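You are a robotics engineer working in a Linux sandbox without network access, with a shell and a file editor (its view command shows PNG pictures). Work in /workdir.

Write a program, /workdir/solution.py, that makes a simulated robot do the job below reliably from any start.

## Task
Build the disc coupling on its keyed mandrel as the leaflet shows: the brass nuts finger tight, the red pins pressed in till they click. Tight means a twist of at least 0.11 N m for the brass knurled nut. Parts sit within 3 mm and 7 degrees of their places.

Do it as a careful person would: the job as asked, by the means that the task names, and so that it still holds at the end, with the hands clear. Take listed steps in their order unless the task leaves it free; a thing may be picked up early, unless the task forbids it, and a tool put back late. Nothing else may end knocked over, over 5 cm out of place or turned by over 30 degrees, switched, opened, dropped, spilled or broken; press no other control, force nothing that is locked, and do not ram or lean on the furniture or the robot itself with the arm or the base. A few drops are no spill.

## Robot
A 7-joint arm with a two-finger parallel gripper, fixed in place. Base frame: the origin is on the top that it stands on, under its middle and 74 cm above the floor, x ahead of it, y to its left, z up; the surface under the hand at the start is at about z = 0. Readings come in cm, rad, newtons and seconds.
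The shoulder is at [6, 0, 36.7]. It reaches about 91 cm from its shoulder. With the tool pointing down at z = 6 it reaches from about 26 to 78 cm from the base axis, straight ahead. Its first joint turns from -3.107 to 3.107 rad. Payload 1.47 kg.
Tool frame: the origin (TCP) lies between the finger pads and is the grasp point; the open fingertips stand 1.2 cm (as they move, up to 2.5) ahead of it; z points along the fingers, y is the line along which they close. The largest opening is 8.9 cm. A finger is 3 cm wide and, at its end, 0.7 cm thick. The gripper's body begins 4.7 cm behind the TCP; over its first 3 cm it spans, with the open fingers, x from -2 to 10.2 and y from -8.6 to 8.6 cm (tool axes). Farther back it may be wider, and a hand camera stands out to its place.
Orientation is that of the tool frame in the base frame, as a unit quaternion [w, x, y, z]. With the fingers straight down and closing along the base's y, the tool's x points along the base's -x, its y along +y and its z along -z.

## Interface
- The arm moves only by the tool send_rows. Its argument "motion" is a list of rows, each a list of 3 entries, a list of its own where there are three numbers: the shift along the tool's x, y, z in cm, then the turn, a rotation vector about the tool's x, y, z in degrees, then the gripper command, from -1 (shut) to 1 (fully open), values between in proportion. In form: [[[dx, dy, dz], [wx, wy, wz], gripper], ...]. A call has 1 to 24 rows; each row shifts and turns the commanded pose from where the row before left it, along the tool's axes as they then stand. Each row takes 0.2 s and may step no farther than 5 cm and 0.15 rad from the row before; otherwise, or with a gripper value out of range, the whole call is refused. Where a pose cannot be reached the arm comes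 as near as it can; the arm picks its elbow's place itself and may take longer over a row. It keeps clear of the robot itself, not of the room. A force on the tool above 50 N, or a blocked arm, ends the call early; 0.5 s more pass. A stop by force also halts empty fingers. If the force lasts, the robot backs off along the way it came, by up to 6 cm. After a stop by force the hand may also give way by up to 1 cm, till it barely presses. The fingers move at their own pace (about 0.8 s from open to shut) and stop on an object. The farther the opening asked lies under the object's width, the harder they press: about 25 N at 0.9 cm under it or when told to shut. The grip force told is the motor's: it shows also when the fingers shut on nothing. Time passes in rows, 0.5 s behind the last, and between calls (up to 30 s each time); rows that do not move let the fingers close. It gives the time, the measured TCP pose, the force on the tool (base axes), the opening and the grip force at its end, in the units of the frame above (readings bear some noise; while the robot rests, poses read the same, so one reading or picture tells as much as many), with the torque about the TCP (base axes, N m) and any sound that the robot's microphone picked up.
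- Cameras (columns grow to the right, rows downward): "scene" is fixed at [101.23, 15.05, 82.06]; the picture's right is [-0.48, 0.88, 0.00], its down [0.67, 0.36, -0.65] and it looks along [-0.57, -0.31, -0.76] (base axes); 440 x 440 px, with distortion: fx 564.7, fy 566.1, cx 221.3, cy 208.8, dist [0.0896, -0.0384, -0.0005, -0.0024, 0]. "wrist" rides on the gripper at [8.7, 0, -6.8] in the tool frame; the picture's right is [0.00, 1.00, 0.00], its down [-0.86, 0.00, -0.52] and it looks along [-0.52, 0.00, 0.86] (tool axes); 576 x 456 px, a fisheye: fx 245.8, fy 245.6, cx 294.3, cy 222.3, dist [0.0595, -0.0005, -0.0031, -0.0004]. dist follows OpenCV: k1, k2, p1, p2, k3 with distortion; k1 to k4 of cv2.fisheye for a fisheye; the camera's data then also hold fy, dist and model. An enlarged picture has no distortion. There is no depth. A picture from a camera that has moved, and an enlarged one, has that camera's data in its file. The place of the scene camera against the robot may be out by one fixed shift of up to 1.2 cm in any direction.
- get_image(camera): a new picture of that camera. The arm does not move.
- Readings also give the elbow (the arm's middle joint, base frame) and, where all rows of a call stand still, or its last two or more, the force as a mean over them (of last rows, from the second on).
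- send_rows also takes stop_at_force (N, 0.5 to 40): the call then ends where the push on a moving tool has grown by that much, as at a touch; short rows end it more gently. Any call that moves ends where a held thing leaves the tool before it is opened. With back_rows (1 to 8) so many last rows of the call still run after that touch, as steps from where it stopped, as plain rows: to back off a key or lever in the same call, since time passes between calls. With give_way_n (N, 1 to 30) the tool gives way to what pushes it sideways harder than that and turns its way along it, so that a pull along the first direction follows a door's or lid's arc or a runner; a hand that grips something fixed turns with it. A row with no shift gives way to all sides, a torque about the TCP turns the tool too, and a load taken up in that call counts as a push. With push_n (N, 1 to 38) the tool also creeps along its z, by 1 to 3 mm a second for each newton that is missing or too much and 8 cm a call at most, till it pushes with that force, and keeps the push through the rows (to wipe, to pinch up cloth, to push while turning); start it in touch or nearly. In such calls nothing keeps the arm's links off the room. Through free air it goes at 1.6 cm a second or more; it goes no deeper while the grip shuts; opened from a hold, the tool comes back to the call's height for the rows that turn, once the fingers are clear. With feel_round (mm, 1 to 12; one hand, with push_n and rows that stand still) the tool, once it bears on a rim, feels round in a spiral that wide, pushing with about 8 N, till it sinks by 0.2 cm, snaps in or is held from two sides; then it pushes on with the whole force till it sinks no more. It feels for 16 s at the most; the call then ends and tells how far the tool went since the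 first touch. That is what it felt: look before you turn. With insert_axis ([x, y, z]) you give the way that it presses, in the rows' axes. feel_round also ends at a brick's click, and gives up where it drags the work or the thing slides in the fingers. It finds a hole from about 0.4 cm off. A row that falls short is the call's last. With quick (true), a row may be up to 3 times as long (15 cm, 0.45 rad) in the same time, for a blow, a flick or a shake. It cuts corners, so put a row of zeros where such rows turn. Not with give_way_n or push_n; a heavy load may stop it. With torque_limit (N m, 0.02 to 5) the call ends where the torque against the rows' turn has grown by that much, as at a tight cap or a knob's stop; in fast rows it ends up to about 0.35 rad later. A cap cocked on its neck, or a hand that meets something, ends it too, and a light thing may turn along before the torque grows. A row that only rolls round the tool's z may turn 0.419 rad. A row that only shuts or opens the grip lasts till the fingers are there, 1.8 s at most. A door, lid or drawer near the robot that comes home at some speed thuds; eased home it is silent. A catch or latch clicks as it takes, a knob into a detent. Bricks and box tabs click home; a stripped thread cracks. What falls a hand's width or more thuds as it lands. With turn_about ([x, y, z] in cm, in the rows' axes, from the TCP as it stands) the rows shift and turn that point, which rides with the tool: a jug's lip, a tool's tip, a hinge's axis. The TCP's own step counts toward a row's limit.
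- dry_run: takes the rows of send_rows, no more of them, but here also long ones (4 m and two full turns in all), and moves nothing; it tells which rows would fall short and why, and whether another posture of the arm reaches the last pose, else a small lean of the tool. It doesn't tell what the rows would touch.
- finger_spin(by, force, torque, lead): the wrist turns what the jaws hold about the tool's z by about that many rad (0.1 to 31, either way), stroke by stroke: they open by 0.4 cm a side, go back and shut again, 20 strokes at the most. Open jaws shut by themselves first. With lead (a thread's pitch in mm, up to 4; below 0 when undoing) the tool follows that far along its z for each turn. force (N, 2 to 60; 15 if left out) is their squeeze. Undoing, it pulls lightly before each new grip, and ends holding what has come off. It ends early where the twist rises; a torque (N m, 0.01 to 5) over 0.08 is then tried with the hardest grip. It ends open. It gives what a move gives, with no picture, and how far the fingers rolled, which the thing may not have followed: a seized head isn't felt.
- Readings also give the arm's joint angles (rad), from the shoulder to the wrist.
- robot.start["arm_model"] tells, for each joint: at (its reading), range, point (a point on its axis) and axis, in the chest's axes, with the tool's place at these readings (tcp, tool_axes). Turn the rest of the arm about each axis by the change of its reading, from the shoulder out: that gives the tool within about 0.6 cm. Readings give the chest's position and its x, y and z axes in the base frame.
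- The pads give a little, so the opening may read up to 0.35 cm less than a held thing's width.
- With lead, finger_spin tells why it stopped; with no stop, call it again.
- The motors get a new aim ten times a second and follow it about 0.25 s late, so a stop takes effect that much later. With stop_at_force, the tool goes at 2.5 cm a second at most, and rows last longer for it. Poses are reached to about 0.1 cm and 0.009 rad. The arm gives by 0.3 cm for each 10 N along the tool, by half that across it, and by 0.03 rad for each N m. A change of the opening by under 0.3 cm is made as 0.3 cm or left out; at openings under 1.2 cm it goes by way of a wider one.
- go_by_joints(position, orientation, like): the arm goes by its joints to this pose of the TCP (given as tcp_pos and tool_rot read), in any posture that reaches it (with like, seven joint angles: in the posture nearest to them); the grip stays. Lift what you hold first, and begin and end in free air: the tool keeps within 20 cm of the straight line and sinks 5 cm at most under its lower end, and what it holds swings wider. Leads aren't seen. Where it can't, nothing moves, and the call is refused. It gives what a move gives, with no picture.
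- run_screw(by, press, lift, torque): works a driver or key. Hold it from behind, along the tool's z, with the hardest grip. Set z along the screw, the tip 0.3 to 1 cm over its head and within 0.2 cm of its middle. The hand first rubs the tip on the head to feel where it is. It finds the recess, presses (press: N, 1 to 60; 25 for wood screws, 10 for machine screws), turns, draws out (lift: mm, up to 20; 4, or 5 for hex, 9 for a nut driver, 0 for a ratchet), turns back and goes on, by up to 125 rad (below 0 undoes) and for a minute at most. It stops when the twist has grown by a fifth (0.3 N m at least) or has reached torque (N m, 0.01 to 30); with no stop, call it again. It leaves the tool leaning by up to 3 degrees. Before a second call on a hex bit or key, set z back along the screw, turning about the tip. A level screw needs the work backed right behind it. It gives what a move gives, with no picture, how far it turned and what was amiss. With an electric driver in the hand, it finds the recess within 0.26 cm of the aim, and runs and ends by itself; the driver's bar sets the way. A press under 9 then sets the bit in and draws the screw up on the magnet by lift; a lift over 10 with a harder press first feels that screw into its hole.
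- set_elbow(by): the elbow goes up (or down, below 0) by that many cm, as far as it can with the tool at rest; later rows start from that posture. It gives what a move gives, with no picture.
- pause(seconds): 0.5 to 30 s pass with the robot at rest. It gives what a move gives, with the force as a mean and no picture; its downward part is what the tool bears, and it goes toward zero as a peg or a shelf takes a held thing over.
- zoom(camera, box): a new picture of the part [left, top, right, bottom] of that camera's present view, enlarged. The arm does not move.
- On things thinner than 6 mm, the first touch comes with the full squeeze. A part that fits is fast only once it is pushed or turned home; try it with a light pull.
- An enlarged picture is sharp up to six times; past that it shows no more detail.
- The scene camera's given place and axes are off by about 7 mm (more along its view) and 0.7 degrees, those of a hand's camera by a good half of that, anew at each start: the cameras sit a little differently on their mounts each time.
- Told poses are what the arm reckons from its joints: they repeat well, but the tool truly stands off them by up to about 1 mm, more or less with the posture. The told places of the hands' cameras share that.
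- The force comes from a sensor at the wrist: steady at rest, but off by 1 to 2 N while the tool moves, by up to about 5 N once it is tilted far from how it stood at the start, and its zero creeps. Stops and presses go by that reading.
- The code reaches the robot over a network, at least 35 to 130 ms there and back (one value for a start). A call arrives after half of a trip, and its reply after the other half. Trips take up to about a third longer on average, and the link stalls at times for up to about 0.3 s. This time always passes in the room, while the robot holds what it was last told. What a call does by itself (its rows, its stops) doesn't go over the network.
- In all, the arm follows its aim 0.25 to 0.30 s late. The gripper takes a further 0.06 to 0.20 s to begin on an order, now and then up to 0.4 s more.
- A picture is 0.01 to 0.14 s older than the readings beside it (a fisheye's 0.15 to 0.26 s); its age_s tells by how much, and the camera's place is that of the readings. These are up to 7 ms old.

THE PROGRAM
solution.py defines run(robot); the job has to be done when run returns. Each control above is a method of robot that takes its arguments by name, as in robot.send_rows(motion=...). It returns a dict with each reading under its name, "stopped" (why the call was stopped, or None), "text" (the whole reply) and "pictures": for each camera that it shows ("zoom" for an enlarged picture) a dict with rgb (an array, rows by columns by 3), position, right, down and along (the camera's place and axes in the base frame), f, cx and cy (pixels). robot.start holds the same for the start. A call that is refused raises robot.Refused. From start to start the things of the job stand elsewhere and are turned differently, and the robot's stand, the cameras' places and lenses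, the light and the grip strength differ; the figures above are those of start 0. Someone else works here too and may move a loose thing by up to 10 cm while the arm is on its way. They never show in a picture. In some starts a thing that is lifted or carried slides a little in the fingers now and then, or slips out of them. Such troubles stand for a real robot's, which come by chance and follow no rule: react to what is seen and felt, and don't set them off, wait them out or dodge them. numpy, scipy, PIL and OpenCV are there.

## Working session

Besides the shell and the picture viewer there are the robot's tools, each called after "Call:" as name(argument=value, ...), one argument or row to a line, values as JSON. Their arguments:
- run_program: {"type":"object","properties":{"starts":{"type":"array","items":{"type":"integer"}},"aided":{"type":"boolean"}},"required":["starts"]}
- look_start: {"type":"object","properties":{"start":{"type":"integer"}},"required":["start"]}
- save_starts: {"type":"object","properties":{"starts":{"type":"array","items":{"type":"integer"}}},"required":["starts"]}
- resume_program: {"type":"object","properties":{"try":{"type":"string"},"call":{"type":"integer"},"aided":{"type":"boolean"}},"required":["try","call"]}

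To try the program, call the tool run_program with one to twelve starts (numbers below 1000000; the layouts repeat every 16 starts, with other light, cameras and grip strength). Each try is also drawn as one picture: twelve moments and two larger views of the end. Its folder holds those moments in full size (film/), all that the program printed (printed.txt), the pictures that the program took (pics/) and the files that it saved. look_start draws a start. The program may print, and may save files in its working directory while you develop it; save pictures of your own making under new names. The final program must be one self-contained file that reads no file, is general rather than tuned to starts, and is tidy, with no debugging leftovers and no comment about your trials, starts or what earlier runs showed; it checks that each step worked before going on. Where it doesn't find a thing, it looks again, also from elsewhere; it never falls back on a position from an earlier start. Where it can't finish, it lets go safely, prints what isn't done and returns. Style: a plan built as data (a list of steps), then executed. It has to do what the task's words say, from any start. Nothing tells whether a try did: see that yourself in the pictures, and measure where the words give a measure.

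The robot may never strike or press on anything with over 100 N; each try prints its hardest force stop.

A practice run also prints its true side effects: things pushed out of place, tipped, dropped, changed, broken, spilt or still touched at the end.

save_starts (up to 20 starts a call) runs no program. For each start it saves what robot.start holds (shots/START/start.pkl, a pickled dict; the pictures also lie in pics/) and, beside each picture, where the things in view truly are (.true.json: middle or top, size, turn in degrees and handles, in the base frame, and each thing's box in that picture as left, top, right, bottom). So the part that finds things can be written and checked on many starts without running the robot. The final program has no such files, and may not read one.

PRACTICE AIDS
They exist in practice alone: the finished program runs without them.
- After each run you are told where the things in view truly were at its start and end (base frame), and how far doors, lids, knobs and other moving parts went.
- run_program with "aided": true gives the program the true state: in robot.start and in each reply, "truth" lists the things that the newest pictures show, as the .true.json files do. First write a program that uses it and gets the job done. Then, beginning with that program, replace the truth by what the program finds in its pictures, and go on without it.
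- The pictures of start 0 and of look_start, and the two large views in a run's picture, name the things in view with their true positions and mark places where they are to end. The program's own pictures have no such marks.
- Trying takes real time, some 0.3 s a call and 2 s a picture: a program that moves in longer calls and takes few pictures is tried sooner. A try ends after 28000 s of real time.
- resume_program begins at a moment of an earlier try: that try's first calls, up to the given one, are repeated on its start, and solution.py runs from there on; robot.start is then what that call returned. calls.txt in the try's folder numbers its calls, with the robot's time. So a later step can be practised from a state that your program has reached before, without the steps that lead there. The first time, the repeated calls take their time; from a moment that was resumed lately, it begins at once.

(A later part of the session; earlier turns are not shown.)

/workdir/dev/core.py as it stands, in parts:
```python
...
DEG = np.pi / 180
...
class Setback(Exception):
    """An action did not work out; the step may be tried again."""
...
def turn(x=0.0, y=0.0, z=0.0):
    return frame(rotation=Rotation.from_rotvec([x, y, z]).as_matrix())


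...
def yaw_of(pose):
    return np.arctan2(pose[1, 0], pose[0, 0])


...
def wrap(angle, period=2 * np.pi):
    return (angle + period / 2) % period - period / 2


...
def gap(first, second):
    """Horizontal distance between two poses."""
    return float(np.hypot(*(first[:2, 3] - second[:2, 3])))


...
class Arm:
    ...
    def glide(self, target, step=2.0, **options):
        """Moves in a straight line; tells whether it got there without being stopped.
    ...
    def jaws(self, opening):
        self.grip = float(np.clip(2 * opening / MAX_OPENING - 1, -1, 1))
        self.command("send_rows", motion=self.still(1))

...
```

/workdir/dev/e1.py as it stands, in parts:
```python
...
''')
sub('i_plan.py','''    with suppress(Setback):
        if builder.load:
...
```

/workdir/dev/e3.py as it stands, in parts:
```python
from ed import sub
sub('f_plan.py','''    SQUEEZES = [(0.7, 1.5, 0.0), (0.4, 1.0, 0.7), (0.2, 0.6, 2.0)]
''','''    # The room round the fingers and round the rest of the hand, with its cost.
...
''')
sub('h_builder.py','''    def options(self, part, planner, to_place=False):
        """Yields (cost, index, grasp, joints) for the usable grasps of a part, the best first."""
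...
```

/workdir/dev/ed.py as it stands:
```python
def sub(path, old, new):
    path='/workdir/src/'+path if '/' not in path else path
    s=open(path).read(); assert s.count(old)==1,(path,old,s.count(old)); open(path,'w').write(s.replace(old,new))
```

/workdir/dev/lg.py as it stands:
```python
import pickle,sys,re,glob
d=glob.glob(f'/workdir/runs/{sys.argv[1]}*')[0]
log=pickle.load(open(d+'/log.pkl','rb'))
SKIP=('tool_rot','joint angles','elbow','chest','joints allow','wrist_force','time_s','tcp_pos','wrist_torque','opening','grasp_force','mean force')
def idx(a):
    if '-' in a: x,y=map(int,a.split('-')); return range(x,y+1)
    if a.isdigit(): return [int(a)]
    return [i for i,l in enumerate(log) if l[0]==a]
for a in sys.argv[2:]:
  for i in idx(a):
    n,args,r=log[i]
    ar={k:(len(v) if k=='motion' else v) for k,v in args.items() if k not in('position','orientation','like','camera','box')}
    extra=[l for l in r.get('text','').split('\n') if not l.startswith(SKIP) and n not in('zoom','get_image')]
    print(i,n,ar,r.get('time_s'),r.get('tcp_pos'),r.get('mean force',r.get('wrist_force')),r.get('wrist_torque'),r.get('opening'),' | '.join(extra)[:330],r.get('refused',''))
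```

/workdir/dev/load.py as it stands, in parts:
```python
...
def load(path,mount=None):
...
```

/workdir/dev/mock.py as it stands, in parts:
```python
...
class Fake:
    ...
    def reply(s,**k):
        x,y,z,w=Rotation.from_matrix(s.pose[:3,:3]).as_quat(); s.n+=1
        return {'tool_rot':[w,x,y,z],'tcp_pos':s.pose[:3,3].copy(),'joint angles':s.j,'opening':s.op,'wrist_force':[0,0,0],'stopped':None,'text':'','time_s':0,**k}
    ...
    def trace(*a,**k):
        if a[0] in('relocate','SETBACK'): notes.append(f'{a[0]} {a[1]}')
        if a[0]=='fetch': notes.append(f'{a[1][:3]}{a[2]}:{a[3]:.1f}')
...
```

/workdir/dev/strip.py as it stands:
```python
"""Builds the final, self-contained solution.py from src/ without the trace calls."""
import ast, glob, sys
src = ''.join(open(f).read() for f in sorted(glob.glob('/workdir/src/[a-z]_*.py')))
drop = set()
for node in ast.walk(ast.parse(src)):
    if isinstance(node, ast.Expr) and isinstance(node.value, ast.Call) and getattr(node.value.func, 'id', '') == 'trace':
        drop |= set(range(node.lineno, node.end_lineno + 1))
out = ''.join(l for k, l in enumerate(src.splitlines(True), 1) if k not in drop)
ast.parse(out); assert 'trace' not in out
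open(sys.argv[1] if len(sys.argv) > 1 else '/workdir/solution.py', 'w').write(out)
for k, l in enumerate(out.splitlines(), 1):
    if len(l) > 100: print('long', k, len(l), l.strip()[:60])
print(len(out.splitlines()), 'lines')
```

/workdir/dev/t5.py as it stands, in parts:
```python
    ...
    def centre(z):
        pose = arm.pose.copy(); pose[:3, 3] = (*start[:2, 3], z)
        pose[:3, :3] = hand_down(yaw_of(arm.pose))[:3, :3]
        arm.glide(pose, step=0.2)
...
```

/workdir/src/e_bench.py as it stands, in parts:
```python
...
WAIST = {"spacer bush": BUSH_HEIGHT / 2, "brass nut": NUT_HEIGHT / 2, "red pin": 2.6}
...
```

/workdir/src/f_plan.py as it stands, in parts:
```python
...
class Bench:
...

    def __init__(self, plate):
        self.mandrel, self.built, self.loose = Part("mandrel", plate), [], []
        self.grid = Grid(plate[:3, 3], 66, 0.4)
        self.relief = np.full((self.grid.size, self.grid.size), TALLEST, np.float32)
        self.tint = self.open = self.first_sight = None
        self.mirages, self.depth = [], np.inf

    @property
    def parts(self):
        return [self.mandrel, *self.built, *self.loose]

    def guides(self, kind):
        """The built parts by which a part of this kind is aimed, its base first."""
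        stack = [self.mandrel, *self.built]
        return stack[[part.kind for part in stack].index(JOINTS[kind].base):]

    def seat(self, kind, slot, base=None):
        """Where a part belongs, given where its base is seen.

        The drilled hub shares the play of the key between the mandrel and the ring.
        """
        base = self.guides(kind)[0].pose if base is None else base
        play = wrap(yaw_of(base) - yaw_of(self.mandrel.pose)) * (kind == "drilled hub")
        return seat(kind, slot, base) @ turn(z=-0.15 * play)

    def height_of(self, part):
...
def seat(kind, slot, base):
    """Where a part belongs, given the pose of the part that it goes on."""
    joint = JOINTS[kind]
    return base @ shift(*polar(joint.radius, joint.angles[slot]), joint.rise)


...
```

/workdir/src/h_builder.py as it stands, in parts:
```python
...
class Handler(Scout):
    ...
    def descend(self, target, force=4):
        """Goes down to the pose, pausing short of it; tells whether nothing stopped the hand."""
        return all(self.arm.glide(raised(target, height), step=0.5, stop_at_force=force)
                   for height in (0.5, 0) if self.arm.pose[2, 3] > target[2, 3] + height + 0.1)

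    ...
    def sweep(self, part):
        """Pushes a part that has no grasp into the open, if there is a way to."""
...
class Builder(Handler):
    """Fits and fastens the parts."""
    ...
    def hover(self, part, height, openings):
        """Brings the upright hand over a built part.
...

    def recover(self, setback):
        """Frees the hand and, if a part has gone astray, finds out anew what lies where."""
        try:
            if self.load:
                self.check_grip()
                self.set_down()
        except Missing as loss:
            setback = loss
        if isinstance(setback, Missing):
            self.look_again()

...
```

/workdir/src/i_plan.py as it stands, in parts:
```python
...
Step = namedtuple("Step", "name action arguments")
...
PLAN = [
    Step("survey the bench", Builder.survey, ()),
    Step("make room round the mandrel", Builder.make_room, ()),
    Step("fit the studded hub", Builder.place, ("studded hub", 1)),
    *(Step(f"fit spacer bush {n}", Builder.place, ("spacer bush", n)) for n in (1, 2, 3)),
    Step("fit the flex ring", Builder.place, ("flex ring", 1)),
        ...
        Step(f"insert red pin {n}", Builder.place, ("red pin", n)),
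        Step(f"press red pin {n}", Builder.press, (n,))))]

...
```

```bash
cd /workdir; for r in 111 110; do echo == $r; awk '/STEP make room/,/STEP fit the studded/' runs/025_start$r/trace.txt | grep -v -E "REFUSED|poised|entered|lowered| stack | spin |^--" | sed -E 's/(looked again \{[^}]*\}).*(\(.red p.*\(.red p.*\(.red p[^)]*\)).*/\1 \2/' | cut -c1-200; done; cd dev; python lg.py 025_start111 66-69; cat k36.py
```

```text
== 111
43 STEP make room round the mandrel
43 relocate spacer bush [25.78 -47.58 0.50] [(np.float64(8.4), 'grasps'), (np.float64(6.0), 'skew_grasps')]
47 pinpoint spacer bush 0.76 [0.04 0.02 0.00] 0 0
50 at grasp [0.02 0.06 -0.04 0.002 -0.001 -0.003] [0.20 -0.20 0.20]
51 shut 1.36 1.16 [0.25 -0.06 -0.01]
52 lifted [0.30 -0.30 -0.40] 1.36
59 set down spacer bush [0.02 -0.03 -0.16] [0.40 -0.20 0.10] stopped in row 2: the force on the tool changed by as much as was asked; the commanded pose now lies on the row's line, as far along as the
62 relocate red pin [19.11 -53.49 0.73] [(np.float64(7.1), 'grasps')]
66 pinpoint red pin 0.79 [-0.15 -0.14 0.32] 112 112
69 SETBACK the hand met something over the red pin
97 looked again {} ('red p', 90, [38.7, -65.9, 0.7]), ('red p', 90, [30.4, -48.9, 0.7]), ('red p', 112, [19.4, -53.5, 0.8])
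97 relocate red pin [19.37 -53.46 0.77] [(np.float64(3.9), 'skew_grasps')]
102 pinpoint red pin 0.85 [-0.16 -0.09 0.27] 112 112
105 at grasp [0.01 -0.01 -0.03 0.002 0.000 -0.002] [0.10 -0.10 0.00]
106 shut 1.41 1.64 [0.06 -0.21 -0.01]
107 lifted [0.20 -0.30 -0.70] 1.41
113 set down red pin [-0.05 0.06 -0.12] [0.40 -0.20 -0.30] None [0.14 -47.44 2.92]
116 STEP fit the studded hub
== 110
47 STEP make room round the mandrel
47 relocate red pin [33.65 -29.53 0.70] [(np.float64(5.7), 'grasps')]
54 pinpoint red pin 0.83 [-0.02 0.14 -0.00] 90 90
57 at grasp [-0.02 0.01 -0.03 0.001 0.004 0.002] [0.10 -0.20 0.00]
58 shut 3.20 3.20 [0.17 -0.09 0.05]
59 lifted [0.40 0.10 0.20] 3.20
66 set down red pin [0.01 0.02 0.14] [0.00 0.00 0.70] stopped in row 1: the force on the tool changed by as much as was asked; the commanded pose now lies on the row's line, as far along as the tool g
69 relocate red pin [48.00 -30.13 0.70] [(np.float64(1.9), 'grasps')]
75 pinpoint red pin 0.65 [-0.22 0.17 -0.00] 90 90
78 at grasp [0.03 -0.00 -0.01 -0.002 -0.000 -0.003] [0.40 -0.20 0.50]
79 shut 1.39 1.40 [0.37 -0.13 0.49]
80 lifted [0.30 0.00 0.20] 1.39
89 set down red pin [-0.02 -0.01 -0.03] [0.00 -0.30 0.40] stopped in row 2: the force on the tool changed by as much as was asked; the commanded pose now lies on the row's line, as far along as the to
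92 relocate red pin [45.41 -23.35 0.84] [(np.float64(8.8), 'grasps'), (np.float64(4.1), 'skew_grasps')]
99 pinpoint red pin 0.87 [-0.02 0.16 -0.09] 112 112
102 at grasp [-0.02 0.06 -0.09 0.001 0.001 -0.001] [0.60 0.00 0.50]
103 shut 0.00 1.58 [2.71 1.09 3.32]
104 SETBACK the fingers did not close on the red pin
136 looked again {} ('red p', 112, [45.0, -22.8, 0.9]), ('red p', 90, [56.6, -24.9, 0.7]), ('red p', 90, [54.1, -14.8, 0.7])
136 relocate red pin [44.96 -22.82 0.85] [(np.float64(6.4), 'grasps')]
140 pinpoint red pin 0.94 [-0.01 0.10 -0.18] 112 112
143 at grasp [0.00 -0.02 -0.01 0.002 -0.002 0.003] [0.50 -0.20 0.20]
144 shut 3.25 3.20 [0.50 -0.23 0.16]
145 lifted [0.50 -0.10 -0.30] 3.25
151 set down red pin [0.00 0.01 0.02] [0.60 0.00 0.60] stopped in row 2: the force on the tool changed by as much as was asked; the commanded pose now lies on the row's line, as far along as the tool 
154 STEP fit the studded hub
66 zoom {} None None None None None  
67 dry_run {'motion': 2} None None None None None every row is in reach 
68 send_rows {'motion': 12, 'stop_at_force': 4} 115.7 [19.57, -54.7, 3.24] [0.5, -0.8, 1.9] [0.02, 0.0, -0.01] 2.29  
69 send_rows {'motion': 2, 'stop_at_force': 4} 116.7 [19.56, -54.7, 3.24] [0.5, -0.9, 1.0] [0.01, 0.03, -0.02] 2.29 stopped in row 2: the force on the tool changed by as much as was asked; the commanded pose now lies on the row's line, as far along as the tool got 
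import pickle,sys
def track(folder,name,lo=0,hi=9999):
    log=pickle.load(open(f'/workdir/runs/{folder}/log.pkl','rb')); seen=set()
    for i,(n,a,r) in enumerate(log):
        t=r.get('truth') or []
        if isinstance(t,dict): t=t.get('things',[])
        for th in t:
            key=(tuple(th['centre']),th.get('tilt'))
            if name in th['name'] and key not in seen:
                seen.add(key)
                if lo<=i<=hi: print(i,key,th['yaw'])
if __name__=='__main__': track(sys.argv[1],sys.argv[2],*map(int,sys.argv[3:]))
```

View /workdir/runs/025_start103/film.png

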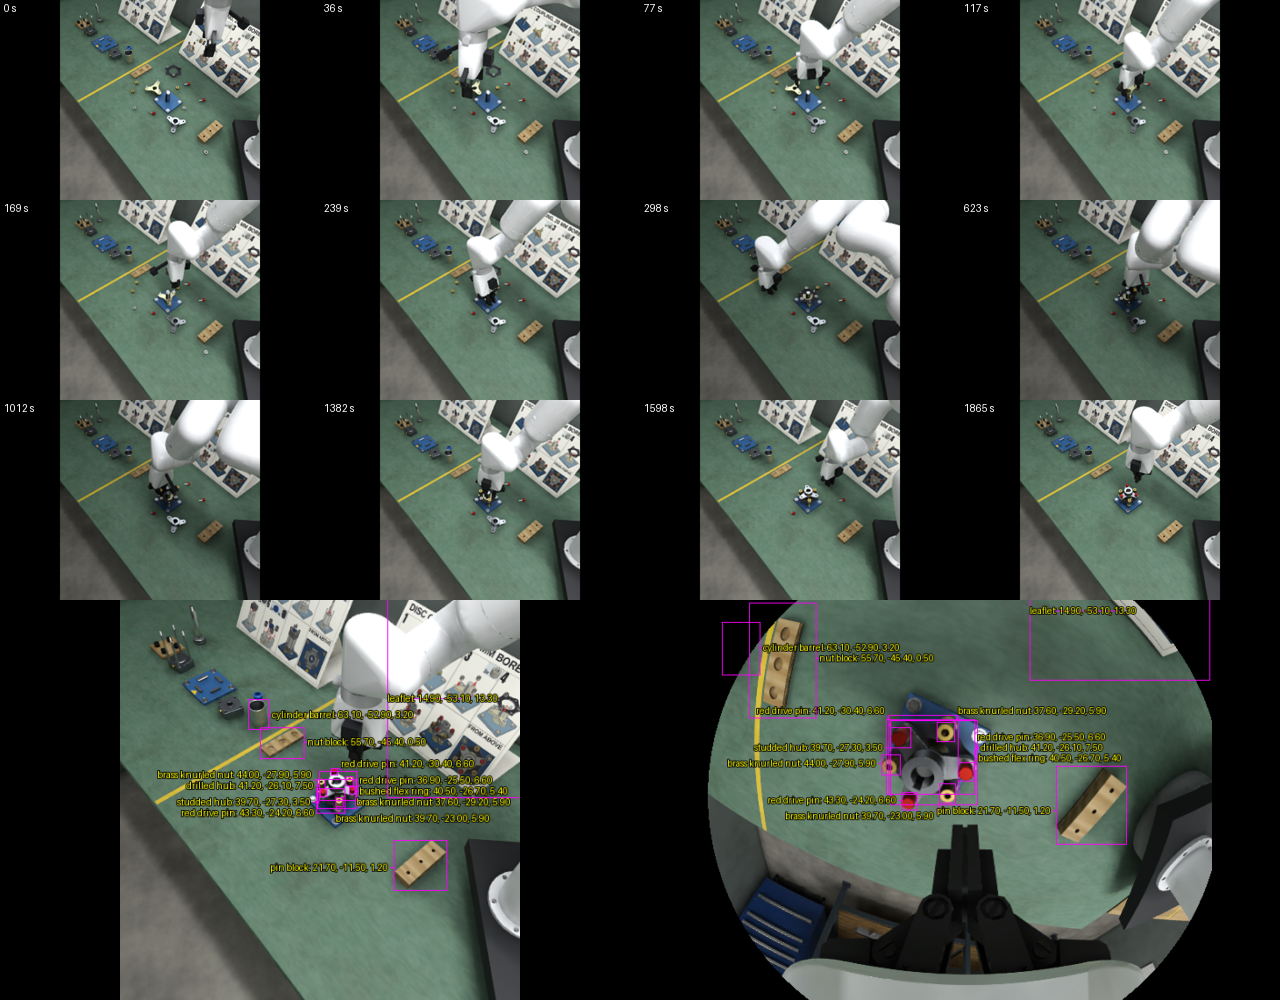

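```bash
cd /workdir; ls runs/025_start103/film; python - <<'E'
import json
t=json.load(open('/workdir/shots/101/pics/000_scene.true.json'))
t=t if isinstance(t,list) else t
print(json.dumps(t)[:1800])
print([k for k in t] if isinstance(t,dict) else '')
E
```

```text
00_0s.png
01_36s.png
02_77s.png
03_117s.png
04_169s.png
05_239s.png
06_298s.png
07_623s.png
08_1012s.png
09_1382s.png
10_1598s.png
11_1865s.png
{"time_s": 0.0, "things": [{"name": "studded hub", "centre": [64.7, -21.2, 2.5], "size": [8.6, 7.7, 4.9], "yaw": 13.0, "tilt": 0, "foot_top_z": [0.0, 4.9], "box": [145, 186, 183, 215]}, {"name": "bushed flex ring", "centre": [44.8, -38.7, 0.7], "size": [8.4, 9.4, 1.3], "yaw": 149.0, "tilt": 0, "foot_top_z": [0.0, 1.3], "box": [243, 170, 280, 193]}, {"name": "drilled hub", "centre": [31.2, -16.7, 1.4], "size": [8.6, 7.7, 2.8], "yaw": -11.0, "tilt": 0, "foot_top_z": [0.0, 2.8], "box": [289, 229, 331, 258]}, {"name": "spacer bush", "centre": [53.5, -16.8, 0.5], "size": [1.4, 1.4, 1.0], "yaw": 166.0, "tilt": 0, "foot_top_z": [0.0, 1.0], "box": [205, 224, 211, 231]}, {"name": "spacer bush", "centre": [43.2, -25.2, 0.5], "size": [1.4, 1.4, 1.0], "yaw": 87.0, "tilt": 0, "foot_top_z": [0.0, 1.0], "box": [258, 209, 264, 215]}, {"name": "spacer bush", "centre": [27.1, -25.7, 0.5], "size": [1.4, 1.4, 1.0], "yaw": -66.0, "tilt": 0, "foot_top_z": [0.0, 1.0], "box": [330, 215, 337, 223]}, {"name": "brass knurled nut", "centre": [50.4, -24.5, 0.8], "size": [1.6, 1.6, 1.6], "yaw": -5.0, "tilt": 0, "foot_top_z": [0.0, 1.6], "box": [225, 204, 232, 213]}, {"name": "red drive pin", "centre": [53.6, -30.1, 0.7], "size": [1.4, 1.4, 3.2], "yaw": -71.0, "tilt": 90, "foot_top_z": [-0.1, 1.5], "box": [213, 192, 226, 198]}, {"name": "brass knurled nut", "centre": [55.0, -3.7, 0.8], "size": [1.6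, 1.6, 1.6], "yaw": 83.0, "tilt": 0, "foot_top_z": [0.0, 1.6], "box": [182, 259, 191, 270]}, {"name": "red drive pin", "centre": [35.1, 8.7, 0.7], "size": [1.4, 1.4, 3.2], "yaw": -160.0, "tilt": 90, "foot_top_z": [0.0, 1.4], "box": [273, 324, 293, 334]}, {"name": "brass knurled nut", "centre": [36.1, -26.4, 0.8], "size": [1.6, 1.6, 1.6], "yaw": -149.0, "tilt": 0, "foot_top_z": [0.0, 1.6], "box": [289, 207, 
['time_s', 'things']
```

```bash
cd /workdir/dev; python - <<'E'
from ed import sub
sub('f_plan.py','''    def guides(self, kind):''','''    @property
    def play(self):
        """How far the key's play has let the stack turn on the mandrel."""
        return wrap(yaw_of(self.built[0].pose) - yaw_of(self.mandrel.pose))

    def guides(self, kind):''')
sub('f_plan.py','''        play = wrap(yaw_of(base) - yaw_of(self.mandrel.pose)) * (kind == "drilled hub")
        return seat(kind, slot, base) @ turn(z=-0.15 * play)
''','''        return seat(kind, slot, base) @ turn(z=-0.15 * self.play if kind == "drilled hub" else 0)
''')
sub('h_builder.py','''    def recover(self, setback):''','''    def centre(self):
        """Turns the coupling by its boss to the middle of the key's play."""
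        arm, hub = self.arm, self.bench.guides("red pin")[0]
        for _ in range(3):
            home = self.hover(hub, 2.3, (4.8, 3.8))
            trace("play", self.bench.play / DEG)
            if abs(self.bench.play) < 1.5 * DEG:
                return
            if not self.descend(home):
                raise Setback("the fingers met something over the hub")
            arm.jaws(0)
            arm.glide(arm.aimed @ turn(z=self.bench.play))
            trace("turned", arm.opening, arm.force, arm.reply["wrist_torque"])
            arm.jaws(4.8)
        raise Setback("the coupling stays turned against the key")

    def recover(self, setback):''')
sub('i_plan.py','''        Step(f"press red pin {n}", Builder.press, (n,))))]''','''        Step(f"press red pin {n}", Builder.press, (n,)))),
    Step("centre the coupling on the key", Builder.centre, ())]''')
E
cat > t14.py <<'E'


_make_room = Builder.make_room
_SWEPT = []


def _with_sweep(self):
    while len(_SWEPT) < 2:
        kind = ("spacer bush", "red pin")[len(_SWEPT)]
        _SWEPT.append(kind)
        parts = sorted((p for p in self.bench.loose if p.kind == kind), key=lambda p: gap(p.pose, self.bench.mandrel.pose))
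        self.sweep(parts[0])
    _make_room(self)


PLAN[1] = Step(PLAN[1].name, _with_sweep, ())
E
cd ..; sh dev/mk.sh dev/t14.py; cd dev; timeout 300 python mock.py 7 5 2>&1 | cut -c1-600
```

```text
7 65s calls 413 stu0:0.8 spa0:2.2 spa1:2.0 spa2:4.6 fle0:0.2 bra0:0.2 bra1:0.0 bra2:0.2 dri0:0.1 relocate red pin red0:1.1 relocate red pin red2:1.1 relocate red pin red1:1.3
5 59s calls 387 stu0:1.0 spa0:2.1 spa1:2.0 spa2:2.3 fle0:0.1 bra0:0.2 bra1:0.0 bra2:0.1 dri0:0.4 red0:2.2 relocate red pin red2:2.6 relocate red pin red1:2.1
```

Call:
run_program(
  starts=[103,106,101,111,109],
  aided=true,
)

```text
start 103: the program ran to its end; ended at 1478 s after 660 calls; force stops 0; side effects: none; picture: runs/030_start103/film.png
truly, at the start (base frame, cm): studded hub middle [46.9, -33.5, 2.5], turned 161.0 degrees; bushed flex ring middle [38.6, -47.3, 0.7], turned -177.0 degrees; drilled hub middle [36.8, -13.9, 1.4], turned 168.0 degrees; spacer bush middle [23.8, -2.6, 0.5], turned 78.0 degrees; spacer bush middle [32.8, -23.3, 0.5], turned 9.0 degrees; spacer bush middle [55.7, -21.5, 0.5], turned 58.0 degrees; brass knurled nut middle [56.8, -36.8, 0.8], turned -158.0 degrees; red drive pin middle [24.3, -28.5, 0.7], turned 109.0 degrees; brass knurled nut middle [36.1, -34.9, 0.8], turned 134.0 degrees; red drive pin middle [47.5, -19.6, 0.7], turned -22.0 degrees; brass knurled nut middle [58.1, -31.0, 0.8], turned 89.0 degrees; red drive pin middle [31.4, -38.1, 0.7], turned 12.0 degrees; pin block middle [21.7, -11.5, 1.2], turned 135.0 degrees; leaflet middle [14.9, -53.1, 13.3], turned 133.0 degrees
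truly, at the end (base frame, cm): studded hub middle [39.8, -27.4, 3.5], turned 137.0 degrees; bushed flex ring middle [40.4, -26.7, 5.4], turned -104.0 degrees; drilled hub middle [41.1, -26.0, 7.5], turned 136.0 degrees; spacer bush middle [44.1, -27.6, 4.3], turned 58.0 degrees; brass knurled nut middle [44.1, -27.6, 5.9], turned 175.0 degrees; red drive pin middle [41.5, -30.3, 6.6], turned -35.0 degrees; brass knurled nut middle [39.3, -23.1, 5.9], turned 136.0 degrees; red drive pin middle [43.1, -24.0, 6.6], turned 28.0 degrees; brass knurled nut middle [37.8, -29.5, 5.9], turned 124.0 degrees; red drive pin middle [36.8, -25.8, 6.6], turned -176.0 degrees; pin block middle [21.7, -11.5, 1.2], turned 135.0 degrees; nut block middle [55.7, -45.4, 0.5], turned 135.0 degrees; leaflet middle [14.9, -53.1, 13.3], turned 133.0 degrees; cylinder barrel middle [63.1, -52.9, 3.2], turned 135.0 degrees
make room round the mandrel: the spacer bush has been pushed aside and has to be found anew
make room round the mandrel: the red pin has been pushed aside and has to be found anew
cpu 223.0 calls 661 MB 615

start 106: the program ran to its end; ended at 1695 s after 780 calls; force stops 0; side effects: none; picture: runs/030_start106/film.png
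truly, at the start (base frame, cm): studded hub middle [52.9, 1.0, 2.5], turned -161.0 degrees; bushed flex ring middle [48.9, -23.8, 0.7], turned 153.0 degrees; drilled hub middle [34.4, -3.8, 1.4], turned 151.0 degrees; spacer bush middle [43.9, -31.3, 0.5], turned -82.0 degrees; spacer bush middle [50.0, -12.7, 0.5], turned -22.0 degrees; spacer bush middle [31.1, -12.7, 0.5], turned 16.0 degrees; brass knurled nut middle [43.3, -18.0, 0.8], turned 36.0 degrees; red drive pin middle [20.9, -7.0, 0.7], turned -119.0 degrees; brass knurled nut middle [36.6, -15.0, 0.8], turned 76.0 degrees; red drive pin middle [35.5, -26.5, 0.7], turned 81.0 degrees; brass knurled nut middle [70.9, -31.1, 0.8], turned 104.0 degrees; red drive pin middle [23.7, -20.4, 0.7], turned -29.0 degrees; pin block middle [25.2, 6.2, 1.2], turned 135.0 degrees
truly, at the end (base frame, cm): studded hub middle [43.3, -9.8, 3.5], turned 136.0 degrees; bushed flex ring middle [44.0, -9.1, 5.4], turned 136.0 degrees; drilled hub middle [44.6, -8.4, 7.5], turned 136.0 degrees; spacer bush middle [47.7, -10.0, 4.3], turned -74.0 degrees; brass knurled nut middle [47.6, -10.0, 5.9], turned -49.0 degrees; red drive pin middle [45.0, -12.8, 6.6], turned -23.0 degrees; brass knurled nut middle [42.9, -5.4, 5.9], turned 22.0 degrees; red drive pin middle [46.6, -6.4, 6.6], turned 6.0 degrees; brass knurled nut middle [41.3, -11.8, 5.9], turned 46.0 degrees; red drive pin middle [40.3, -8.2, 6.6], turned 102.0 degrees; pin block middle [25.2, 6.2, 1.2], turned 135.0 degrees; nut block middle [59.2, -27.8, 0.5], turned 135.0 degrees; leaflet middle [20.6, -37.2, 13.3], turned 130.0 degrees; cylinder barrel middle [66.6, -35.2, 3.2], turned 135.0 degrees
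make room round the mandrel: the spacer bush has been pushed aside and has to be found anew
make room round the mandrel: the red pin has been pushed aside and has to be found anew
fit the studded hub: the studded hub sits askew in the fingers
fit the studded hub: the arm was stopped on its way: the held thing left the tool; the commanded pose is now the measured one
fit the studded hub: the hub has been stood up and has to be found anew
fit spacer bush 2: the fingers did not close on the spacer bush
cpu 373.5 calls 781 MB 745

start 101: the program ran to its end; ended at 1473 s after 678 calls; force stops 0; side effects: none; picture: runs/030_start101/film.png
truly, at the start (base frame, cm): studded hub middle [64.7, -21.2, 2.5], turned 13.0 degrees; bushed flex ring middle [44.8, -38.7, 0.7], turned 149.0 degrees; drilled hub middle [31.2, -16.7, 1.4], turned -11.0 degrees; spacer bush middle [53.5, -16.8, 0.5], turned 166.0 degrees; spacer bush middle [43.2, -25.2, 0.5], turned 87.0 degrees; spacer bush middle [27.1, -25.7, 0.5], turned -66.0 degrees; brass knurled nut middle [50.4, -24.5, 0.8], turned -5.0 degrees; red drive pin middle [53.6, -30.1, 0.7], turned -71.0 degrees; brass knurled nut middle [55.0, -3.7, 0.8], turned 83.0 degrees; red drive pin middle [35.1, 8.7, 0.7], turned -160.0 degrees; brass knurled nut middle [36.1, -26.4, 0.8], turned -149.0 degrees; red drive pin middle [19.4, 10.4, 0.7], turned -101.0 degrees; leaflet middle [22.7, -47.1, 13.3], turned 133.0 degrees; nut block middle [59.2, -34.8, 0.5], turned 135.0 degrees
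truly, at the end (base frame, cm): studded hub middle [43.3, -16.8, 3.5], turned 136.0 degrees; bushed flex ring middle [43.9, -16.1, 5.4], turned 136.0 degrees; drilled hub middle [44.6, -15.4, 7.5], turned 136.0 degrees; spacer bush middle [47.7, -17.0, 4.3], turned 154.0 degrees; spacer bush middle [42.9, -12.5, 4.3], turned -63.0 degrees; brass knurled nut middle [41.4, -18.9, 5.9], turned 39.0 degrees; red drive pin middle [45.0, -19.8, 6.6], turned 27.0 degrees; brass knurled nut middle [42.9, -12.5, 5.9], turned 24.0 degrees; red drive pin middle [46.6, -13.4, 6.6], turned 16.0 degrees; brass knurled nut middle [47.7, -17.0, 5.9], turned -131.0 degrees; red drive pin middle [40.3, -15.2, 6.6], turned 161.0 degrees; pin block middle [25.2, -0.9, 1.2], turned 135.0 degrees; nut block middle [59.2, -34.8, 0.5], turned 135.0 degrees; cylinder barrel middle [66.6, -42.3, 3.2], turned 135.0 degrees; leaflet middle [22.7, -47.1, 13.3], turned 133.0 degrees
make room round the mandrel: the spacer bush has been pushed aside and has to be found anew
make room round the mandrel: the red pin has been pushed aside and has to be found anew
fit the studded hub: the studded hub has slipped out of the fingers
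cpu 257.1 calls 679 MB 575

start 111: the program ran to its end; ended at 1642 s after 764 calls; force stops 0; side effects: none; picture: runs/030_start111/film.png
truly, at the start (base frame, cm): studded hub middle [16.6, -34.7, 2.5], turned -165.0 degrees; bushed flex ring middle [34.2, -38.0, 0.7], turned 81.0 degrees; drilled hub middle [10.0, -56.1, 1.4], turned 2.0 degrees; spacer bush middle [22.2, -64.2, 0.5], turned -101.0 degrees; spacer bush middle [27.8, -59.3, 0.5], turned 56.0 degrees; spacer bush middle [25.8, -47.7, 0.5], turned -12.0 degrees; brass knurled nut middle [25.6, -40.0, 0.8], turned 15.0 degrees; red drive pin middle [38.0, -65.3, 0.7], turned 93.0 degrees; brass knurled nut middle [9.8, -23.6, 0.8], turned 157.0 degrees; red drive pin middle [29.8, -48.2, 0.7], turned 126.0 degrees; brass knurled nut middle [1.9, -27.5, 0.8], turned -130.0 degrees; red drive pin middle [18.8, -52.8, 1.3], turned -96.0 degrees; nut block middle [22.8, -23.5, 0.5], turned -90.0 degrees; cylinder barrel middle [22.8, -13.0, 3.2], turned -90.0 degrees; front cap middle [19.2, -4.5, 1.6], turned -102.0 degrees; blue wiper ring middle [28.8, -4.0, 0.5], turned 90.0 degrees
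truly, at the end (base frame, cm): studded hub middle [21.3, -47.4, 3.5], turned -87.0 degrees; bushed flex ring middle [20.3, -47.5, 5.4], turned 33.0 degrees; drilled hub middle [19.4, -47.5, 7.5], turned -87.0 degrees; spacer bush middle [24.1, -47.3, 4.3], turned -52.0 degrees; spacer bush middle [18.5, -50.9, 4.3], turned -102.0 degrees; brass knurled nut middle [24.1, -47.3, 5.9], turned 77.0 degrees; red drive pin middle [16.5, -47.7, 6.6], turned -139.0 degrees; brass knurled nut middle [18.3, -44.3, 5.9], turned 144.0 degrees; red drive pin middle [22.0, -44.1, 6.6], turned 77.0 degrees; brass knurled nut middle [18.6, -50.9, 5.9], turned -159.0 degrees; red drive pin middle [22.4, -50.7, 6.6], turned -131.0 degrees; pin block middle [22.8, -71.5, 1.2], turned -90.0 degrees; nut block middle [22.8, -23.5, 0.5], turned -90.0 degrees; leaflet middle [55.9, -46.7, 13.3], turned -85.0 degrees; cylinder barrel middle [22.8, -13.0, 3.2], turned -90.0 degrees
make room round the mandrel: the spacer bush has been pushed aside and has to be found anew
make room round the mandrel: the red pin has been pushed aside and has to be found anew
fit the flex ring: the fingers did not close on the flex ring
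insert red pin 3: the arm was stopped on its way: the held thing left the tool; the commanded pose is now the measured one
cpu 360.4 calls 765 MB 601

start 109: the program ran to its end; ended at 1483 s after 632 calls; force stops 0; side effects: none; picture: runs/030_start109/film.png
truly, at the start (base frame, cm): studded hub middle [43.3, -30.4, 2.5], turned 70.0 degrees; bushed flex ring middle [48.9, -12.6, 0.7], turned 66.0 degrees; drilled hub middle [31.1, -9.9, 1.4], turned 124.0 degrees; spacer bush middle [31.7, -29.0, 0.5], turned 77.0 degrees; spacer bush middle [27.9, -18.9, 0.5], turned -105.0 degrees; spacer bush middle [22.9, -17.6, 0.5], turned -84.0 degrees; brass knurled nut middle [33.9, -34.5, 0.8], turned 6.0 degrees; red drive pin middle [14.7, -20.6, 0.7], turned 97.0 degrees; brass knurled nut middle [61.2, -22.5, 0.8], turned -110.0 degrees; red drive pin middle [23.5, -27.3, 0.7], turned -60.0 degrees; brass knurled nut middle [47.6, -51.4, 0.8], turned 23.0 degrees; red drive pin middle [32.5, -18.0, 0.7], turned 160.0 degrees; leaflet middle [17.8, -42.0, 13.3], turned 135.0 degrees; nut block middle [52.1, -41.9, 0.5], turned 135.0 degrees
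truly, at the end (base frame, cm): studded hub middle [36.2, -23.9, 3.5], turned 135.0 degrees; bushed flex ring middle [36.9, -23.2, 5.4], turned 15.0 degrees; drilled hub middle [37.6, -22.5, 7.5], turned 135.0 degrees; spacer bush middle [34.2, -25.9, 4.3], turned 133.0 degrees; spacer bush middle [40.6, -24.2, 4.3], turned -89.0 degrees; brass knurled nut middle [35.9, -19.5, 5.9], turned -24.0 degrees; red drive pin middle [37.9, -26.8, 6.6], turned -44.0 degrees; brass knurled nut middle [40.6, -24.1, 5.9], turned -153.0 degrees; red drive pin middle [33.2, -22.2, 6.6], turned 180.0 degrees; brass knurled nut middle [34.2, -25.9, 5.9], turned 71.0 degrees; red drive pin middle [39.6, -20.5, 6.6], turned -127.0 degrees; leaflet middle [17.8, -42.0, 13.3], turned 135.0 degrees; pin block middle [18.2, -8.0, 1.2], turned 135.0 degrees; nut block middle [52.1, -41.9, 0.5], turned 135.0 degrees; cylinder barrel middle [59.6, -49.3, 3.2], turned 135.0 degrees
make room round the mandrel: the spacer bush has been pushed aside and has to be found anew
make room round the mandrel: the hand met something over the red pin
cpu 217.3 calls 633 MB 622
```

```bash
cd /workdir; for d in runs/030_*; do echo "== $d"; grep -E " (play|turned|swept|wrung) " $d/trace.txt | cut -c1-150; awk '/STEP tighten/{if(s)printf "%s | ",s; s=""; on=1} /STEP (start|fit)/{on=0} on&&/ spin \[/{match($0,/rolled: [0-9.]+/); r=substr($0,RSTART+8,RLENGTH-8); match($0,/strokes: [0-9]+/); k=substr($0,RSTART+9,RLENGTH-9); s=s sprintf("%.0f/%s%s ",r,k,($0~/rose/)?"R":($0~/slip/)?"S":"")} END{print s}' $d/trace.txt; done; cd dev; python k36.py 030_start109 spacer 0 100 | tail -3;  python k36.py 030_start103 spacer 0 100 | tail -3; python k36.py 030_start103 "red dr" 0 120 | tail -3
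```

```text
== runs/030_start101
52 swept spacer bush [43.16 -25.15 0.50] [3.90 -2.25 -0.00] [-0.40 0.10 1.60] None
90 swept red pin [54.45 -29.78 0.70] [-2.25 -3.90 0.00] [0.00 0.00 0.60] None
667 play -3.56
671 turned 3.81 [-1.20 0.20 0.50] [-0.09, -0.11, -0.06]
677 play 0.28
13/6 13/6 6/5R  | 13/6 13/6 5/4R  | 12/5 12/5 7/5R 
== runs/030_start103
58 swept spacer bush [32.76 -23.31 0.50] [-3.90 -2.24 0.00] [0.00 0.00 0.20] None
98 swept red pin [46.54 -19.27 0.70] [0.01 4.50 -0.00] [0.00 0.10 0.50] stopped in row 9: the force on the tool changed by as much as was asked; the c
649 play -3.33
653 turned 3.80 [0.40 -0.70 -0.40] [0.04, 0.07, -0.03]
659 play -0.13
13/6 13/6 7/5R  | 13/6 13/6 6/5R  | 12/5 12/5 11/8R 
== runs/030_start106
52 swept spacer bush [49.93 -12.69 0.50] [3.90 2.25 -0.00] [-0.10 -0.40 -0.30] None
87 swept red pin [35.30 -27.54 0.70] [3.18 3.18 -0.00] [0.10 0.30 -0.20] stopped in row 5: the force on the tool changed by as much as was asked; the 
769 play -4.11
773 turned 3.80 [-0.90 1.60 2.30] [-0.08, 0.02, -0.04]
779 play -0.03
13/5 13/5 5/4S  | 13/5 13/5 7/6R  | 13/5 13/5 6/4S 
== runs/030_start109
50 swept spacer bush [31.70 -29.12 0.50] [-3.90 2.25 -0.00] [0.70 0.60 1.50] None
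422 wrung stopped in row 11: the torque grew by the amount asked; the commanded pose is now the measured one [0.04, 0.04, -0.03]
621 play -3.50
625 turned 3.79 [0.40 -0.50 0.20] [0.02, 0.07, 0.01]
631 play -0.10
14/6 14/6 4/4R  | 13/6 13/6 9/9R  | 13/5 13/6 14/8 
== runs/030_start111
52 swept spacer bush [25.78 -47.62 0.50] [-0.01 -4.50 0.00] [0.20 -0.30 -0.10] None
121 swept red pin [19.21 -53.44 0.73] [4.50 -0.01 -0.00] [0.80 -2.00 1.40] stopped in row 10: the force on the tool changed by as much as was asked; t
753 play -1.85
757 turned 3.76 [3.70 0.50 -0.50] [-0.01, 0.03, -0.13]
763 play -0.05
12/5 12/6 7/6R  | 13/6 13/6 6/5R  | 13/6 13/6 4/4R 
0 ((22.9, -17.6, 0.5), 0) -84.0
50 ((28.1, -27.0, 0.5), 0) 75.0
51 ((28.1, -26.9, 0.5), 0) 75.0
0 ((32.8, -23.3, 0.5), 0) 9.0
0 ((55.7, -21.5, 0.5), 0) 58.0
58 ((29.3, -25.3, 0.5), 0) 10.0
97 ((47.5, -19.7, 0.7), 90) -111.0
98 ((47.6, -18.0, 0.7), 89) 67.0
99 ((47.6, -18.2, 0.7), 90) 69.0
```

```bash
cd /workdir/dev; python - <<'E'
from load import *
for d in sorted(glob.glob('/workdir/runs/030_*')+glob.glob('/workdir/runs/025_*')):
    f=sorted(glob.glob(d+'/state_*.pkl'))[-1]; st=pickle.load(open(f,'rb'))
    print(d[-12:],round(yaw_of(st['plate'])/DEG,2),st['plate'][:2,3].round(2),[(k[:4],round(yaw_of(p)/DEG,1)) for k,p,s in st['built'] if k not in WAIST])
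E
tail -7 ../runs/030_start111/trace.txt | cut -c1-200; ls ../runs/030_start111 | tail -30 | grep fit_; ls ../runs/030_start111/fit_07[5-9]*
```

```text
025_start101 45.06 [ 43.94 -16.09] [('stud', np.float64(41.6)), ('flex', np.float64(41.6)), ('dril', np.float64(42.7))]
025_start103 44.94 [ 40.44 -26.76] [('stud', np.float64(40.2)), ('flex', np.float64(40.2)), ('dril', np.float64(41.6))]
025_start105 45.08 [ 40.43 -12.57] [('stud', np.float64(43.2)), ('flex', np.float64(43.2)), ('dril', np.float64(44.6))]
025_start106 45.03 [43.94 -9.12] [('stud', np.float64(41.5)), ('flex', np.float64(41.5)), ('dril', np.float64(43.5))]
025_start108 89.93 [42.5  14.76] [('stud', np.float64(85.0)), ('flex', np.float64(85.0)), ('dril', np.float64(86.7))]
025_start109 45.06 [ 36.95 -23.2 ] [('stud', np.float64(41.0)), ('flex', np.float64(41.0)), ('dril', np.float64(41.5))]
025_start110 45.13 [ 40.52 -26.69] [('stud', np.float64(41.5)), ('flex', np.float64(41.5)), ('dril', np.float64(42.9))]
025_start111 179.98 [ 20.31 -47.38] [('stud', np.float64(177.2)), ('flex', np.float64(177.2)), ('dril', np.float64(179.4))]
/025_start97 45.0 [ 22.76 -44.36] [('stud', np.float64(41.6)), ('flex', np.float64(41.6)), ('dril', np.float64(42.3))]
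/025_start99 44.94 [ 40.52 -19.68] [('stud', np.float64(41.8)), ('flex', np.float64(41.8)), ('dril', np.float64(42.9))]
030_start101 45.07 [ 43.94 -16.07] [('stud', np.float64(41.3)), ('flex', np.float64(41.3)), ('dril', np.float64(42.4))]
030_start103 44.91 [ 40.44 -26.78] [('stud', np.float64(41.7)), ('flex', np.float64(41.7)), ('dril', np.float64(43.1))]
030_start106 45.03 [43.94 -9.11] [('stud', np.float64(40.7)), ('flex', np.float64(40.7)), ('dril', np.float64(41.4))]
030_start109 45.03 [ 36.96 -23.19] [('stud', np.float64(41.0)), ('flex', np.float64(41.0)), ('dril', np.float64(41.8))]
030_start111 179.92 [ 20.32 -47.38] [('stud', np.float64(177.9)), ('flex', np.float64(177.9)), ('dril', np.float64(-179.2))]
749 sighting red pin 0.73 [0.01 0.01 -0.68 -0.003 0.000 -0.000] height 0.03
749 STEP centre the coupling on the key
753 stack studded hub 0.53 [0.01 0.04 0.03 -0.000 0.000 0.002]
753 play -1.85
757 turned 3.76 [3.70 0.50 -0.50] [-0.01, 0.03, -0.13]
763 stack studded hub 0.52 [0.01 0.03 0.03 -0.001 0.001 0.031]
763 play -0.05
fit_0749_sighting.jpg
fit_0749_stack.jpg
fit_0753_stack.jpg
fit_0763_stack.jpg
../runs/030_start111/fit_0753_stack.jpg
../runs/030_start111/fit_0763_stack.jpg
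```

```bash
cd /workdir/dev; python - <<'E'
from ed import sub
sub('f_plan.py','''    @property
    def play(self):
        """How far the key's play has let the stack turn on the mandrel."""
        return wrap(yaw_of(self.built[0].pose) - yaw_of(self.mandrel.pose))
''','''    def play(self, pose):
        """How far the key's play has let a hub turn on the mandrel."""
        return wrap(yaw_of(pose) - yaw_of(self.mandrel.pose))
''')
sub('f_plan.py','''        return seat(kind, slot, base) @ turn(z=-0.15 * self.play if kind == "drilled hub" else 0)
''','''        return seat(kind, slot, base) @ turn(z=-0.15 * self.play(base) * (kind == "drilled hub"))
''')
sub('h_builder.py','''            trace("play", self.bench.play / DEG)
            if abs(self.bench.play) < 1.5 * DEG:''','''            play = self.bench.play(hub.pose)
            trace("play", play / DEG)
            if abs(play) < 1.5 * DEG:''')
sub('h_builder.py','arm.glide(arm.aimed @ turn(z=self.bench.play))','arm.glide(arm.aimed @ turn(z=play))')
E
awk '/STEP tighten brass nut 3/,/STEP fit the drilled/' ../runs/030_start109/trace.txt | cut -c1-220;  awk '/STEP fit the studded hub/,/STEP fit spacer bush 1/' ../runs/030_start106/trace.txt | grep -v -E "REFUSED|poised|entered|lowered| stack |at grasp| lifted| spin " | sed -E 's/looked again (\{[^}]*\}).*/looked again \1/' | cut -c1-200; python strip.py /tmp/final.py
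```

```text
407 STEP tighten brass nut 3
411 stack studded hub 0.67 [-0.03 0.02 0.07 0.000 -0.001 -0.000]
414 spin [36.20 -19.46 8.48] [0.60 -0.43 0.39] 1043.30 fingers rolled: 12.584 | strokes: 5
416 spin [36.13 -19.50 8.16] [0.62 -0.45 -0.05] 1101.30 fingers rolled: 12.584 | strokes: 6
418 spin [36.20 -19.54 8.21] [0.28 -0.40 0.26] 1166.50 fingers rolled: 13.998 | strokes: 8
422 STOPPED send_rows stopped in row 11: the torque grew by the amount asked; the commanded pose is now the measured one [36.16, -19.57, 8.24] 1.56
422 wrung stopped in row 11: the torque grew by the amount asked; the commanded pose is now the measured one [0.04, 0.04, -0.03]
426 stack studded hub 0.55 [-0.05 0.03 0.08 0.000 0.002 0.016]
426 sighting brass nut 0.92 [0.00 -0.01 -0.52 0.006 -0.002 -0.000] height 0.01
426 STEP fit the drilled hub
114 STEP fit the studded hub
114 fetch studded hub 0 0.83
118 pinpoint studded hub 0.81 [-0.04 0.01 0.00] 0 0
122 shut 6.99 7.04 [-0.29 0.51 0.42]
129 held studded hub 0.13 [-0.15 -0.01 -0.00 -0.003 0.001 0.006] 0.19 [0.03 0.00 0.94 0.000 -0.208 -0.009] 6.38
129 SETBACK the studded hub sits askew in the fingers
131 STOPPED go_by_joints the held thing left the tool; the commanded pose is now the measured one [45.08, -2.98, 13.62] 2.17
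131 SETBACK the arm was stopped on its way: the held thing left the tool; the commanded pose is now the measured one
158 fallen studded hub [(0.7, 62.7, [46.2, 6.3, 1.7])]
162 inspected studded hub 1 0.74 62.70 [46.24 6.33 1.69]
166 inspected studded hub 2 0.63 62.70 [46.23 6.32 1.70]
170 inspected studded hub 2 0.58 62.70 [46.20 6.30 1.71]
175 inspected studded hub 2 0.71 62.70 [46.22 6.28 1.70]
175 looked again {}
175 relocate studded hub [46.24 6.33 1.69] [(np.float64(0.4), 'grasps')]
179 pinpoint studded hub 0.91 [-0.02 -0.09 -0.00] 62.70 62.70
183 shut 2.01 2.25 [0.20 -0.69 0.60]
193 dangling 0.19 [-0.06 0.08 -2.79] 2.01 4.50
194 drawn 0.17 [-0.30 0.20 -2.70] 2.01 False
195 drawn 0.35 [0.10 -0.30 2.60] 2.01 False
196 drawn 0.52 [0.70 0.00 2.50] 2.01 False
197 drawn 0.70 [0.30 0.20 4.40] 2.05 False
198 drawn 0.87 [1.60 0.40 4.50] 2.05 False
199 drawn 1.05 [-0.60 0.50 -0.40] 2.01 False
200 drawn 1.22 [0.00 0.10 0.10] 1.71 False
201 STOPPED send_rows stopped in row 1: the held thing left the tool; the commanded pose is now the measured one [48.84, 6.84, 6.35] 1.71
201 drawn 1.40 [0.00 -0.30 0.00] 1.71 True
202 drawn 1.57 [0.50 -0.30 5.20] 1.75 False
204 SETBACK the hub has been stood up and has to be found anew
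230 looked again {}
230 fetch studded hub 0 0.82
234 pinpoint studded hub 0.80 [-0.05 0.00 0.01] 0 0
238 shut 6.99 7.04 [0.05 -0.09 0.11]
246 held studded hub 0.75 [0.02 0.04 -0.02 -0.003 -0.001 0.001] 0.80 [-0.00 0.04 0.03 -0.002 -0.013 0.001] 6.99
250 held studded hub 0.72 [0.01 0.02 0.00 -0.001 0.001 -0.001] 0.79 [-0.01 0.01 0.04 -0.000 -0.012 -0.001] 6.99
257 held studded hub 0.65 [-0.05 -0.03 -0.04 -0.001 -0.001 0.001] 0.68 [-0.07 -0.03 -0.01 -0.004 -0.017 0.000] 6.99
261 sighting studded hub 0.79 [0.02 -0.00 0.05 0.001 0.006 0.001] height 0.05
261 STEP fit spacer bush 1
long 1432 102 if all(arrived & (abs(postures[:, 2]) < ELBOW_ASIDE)) and se
long 1485 101 for cell in grid.peaks(score * (room > 3.5), 0, 6, 8) for an
long 1634 101 "brass nut": Joint("studded hub", BOLT_CIRCLE, STUD_SIDE, RI
long 2010 101 usable = planner.rank([move @ again for move in moves], [(1.
long 2059 101 ways = planner.rank([move @ path[-1] for move in moves], [(w
long 2179 102 pose = self.go_to_any((place @ like @ inverse(self.held), jo
2389 lines
```

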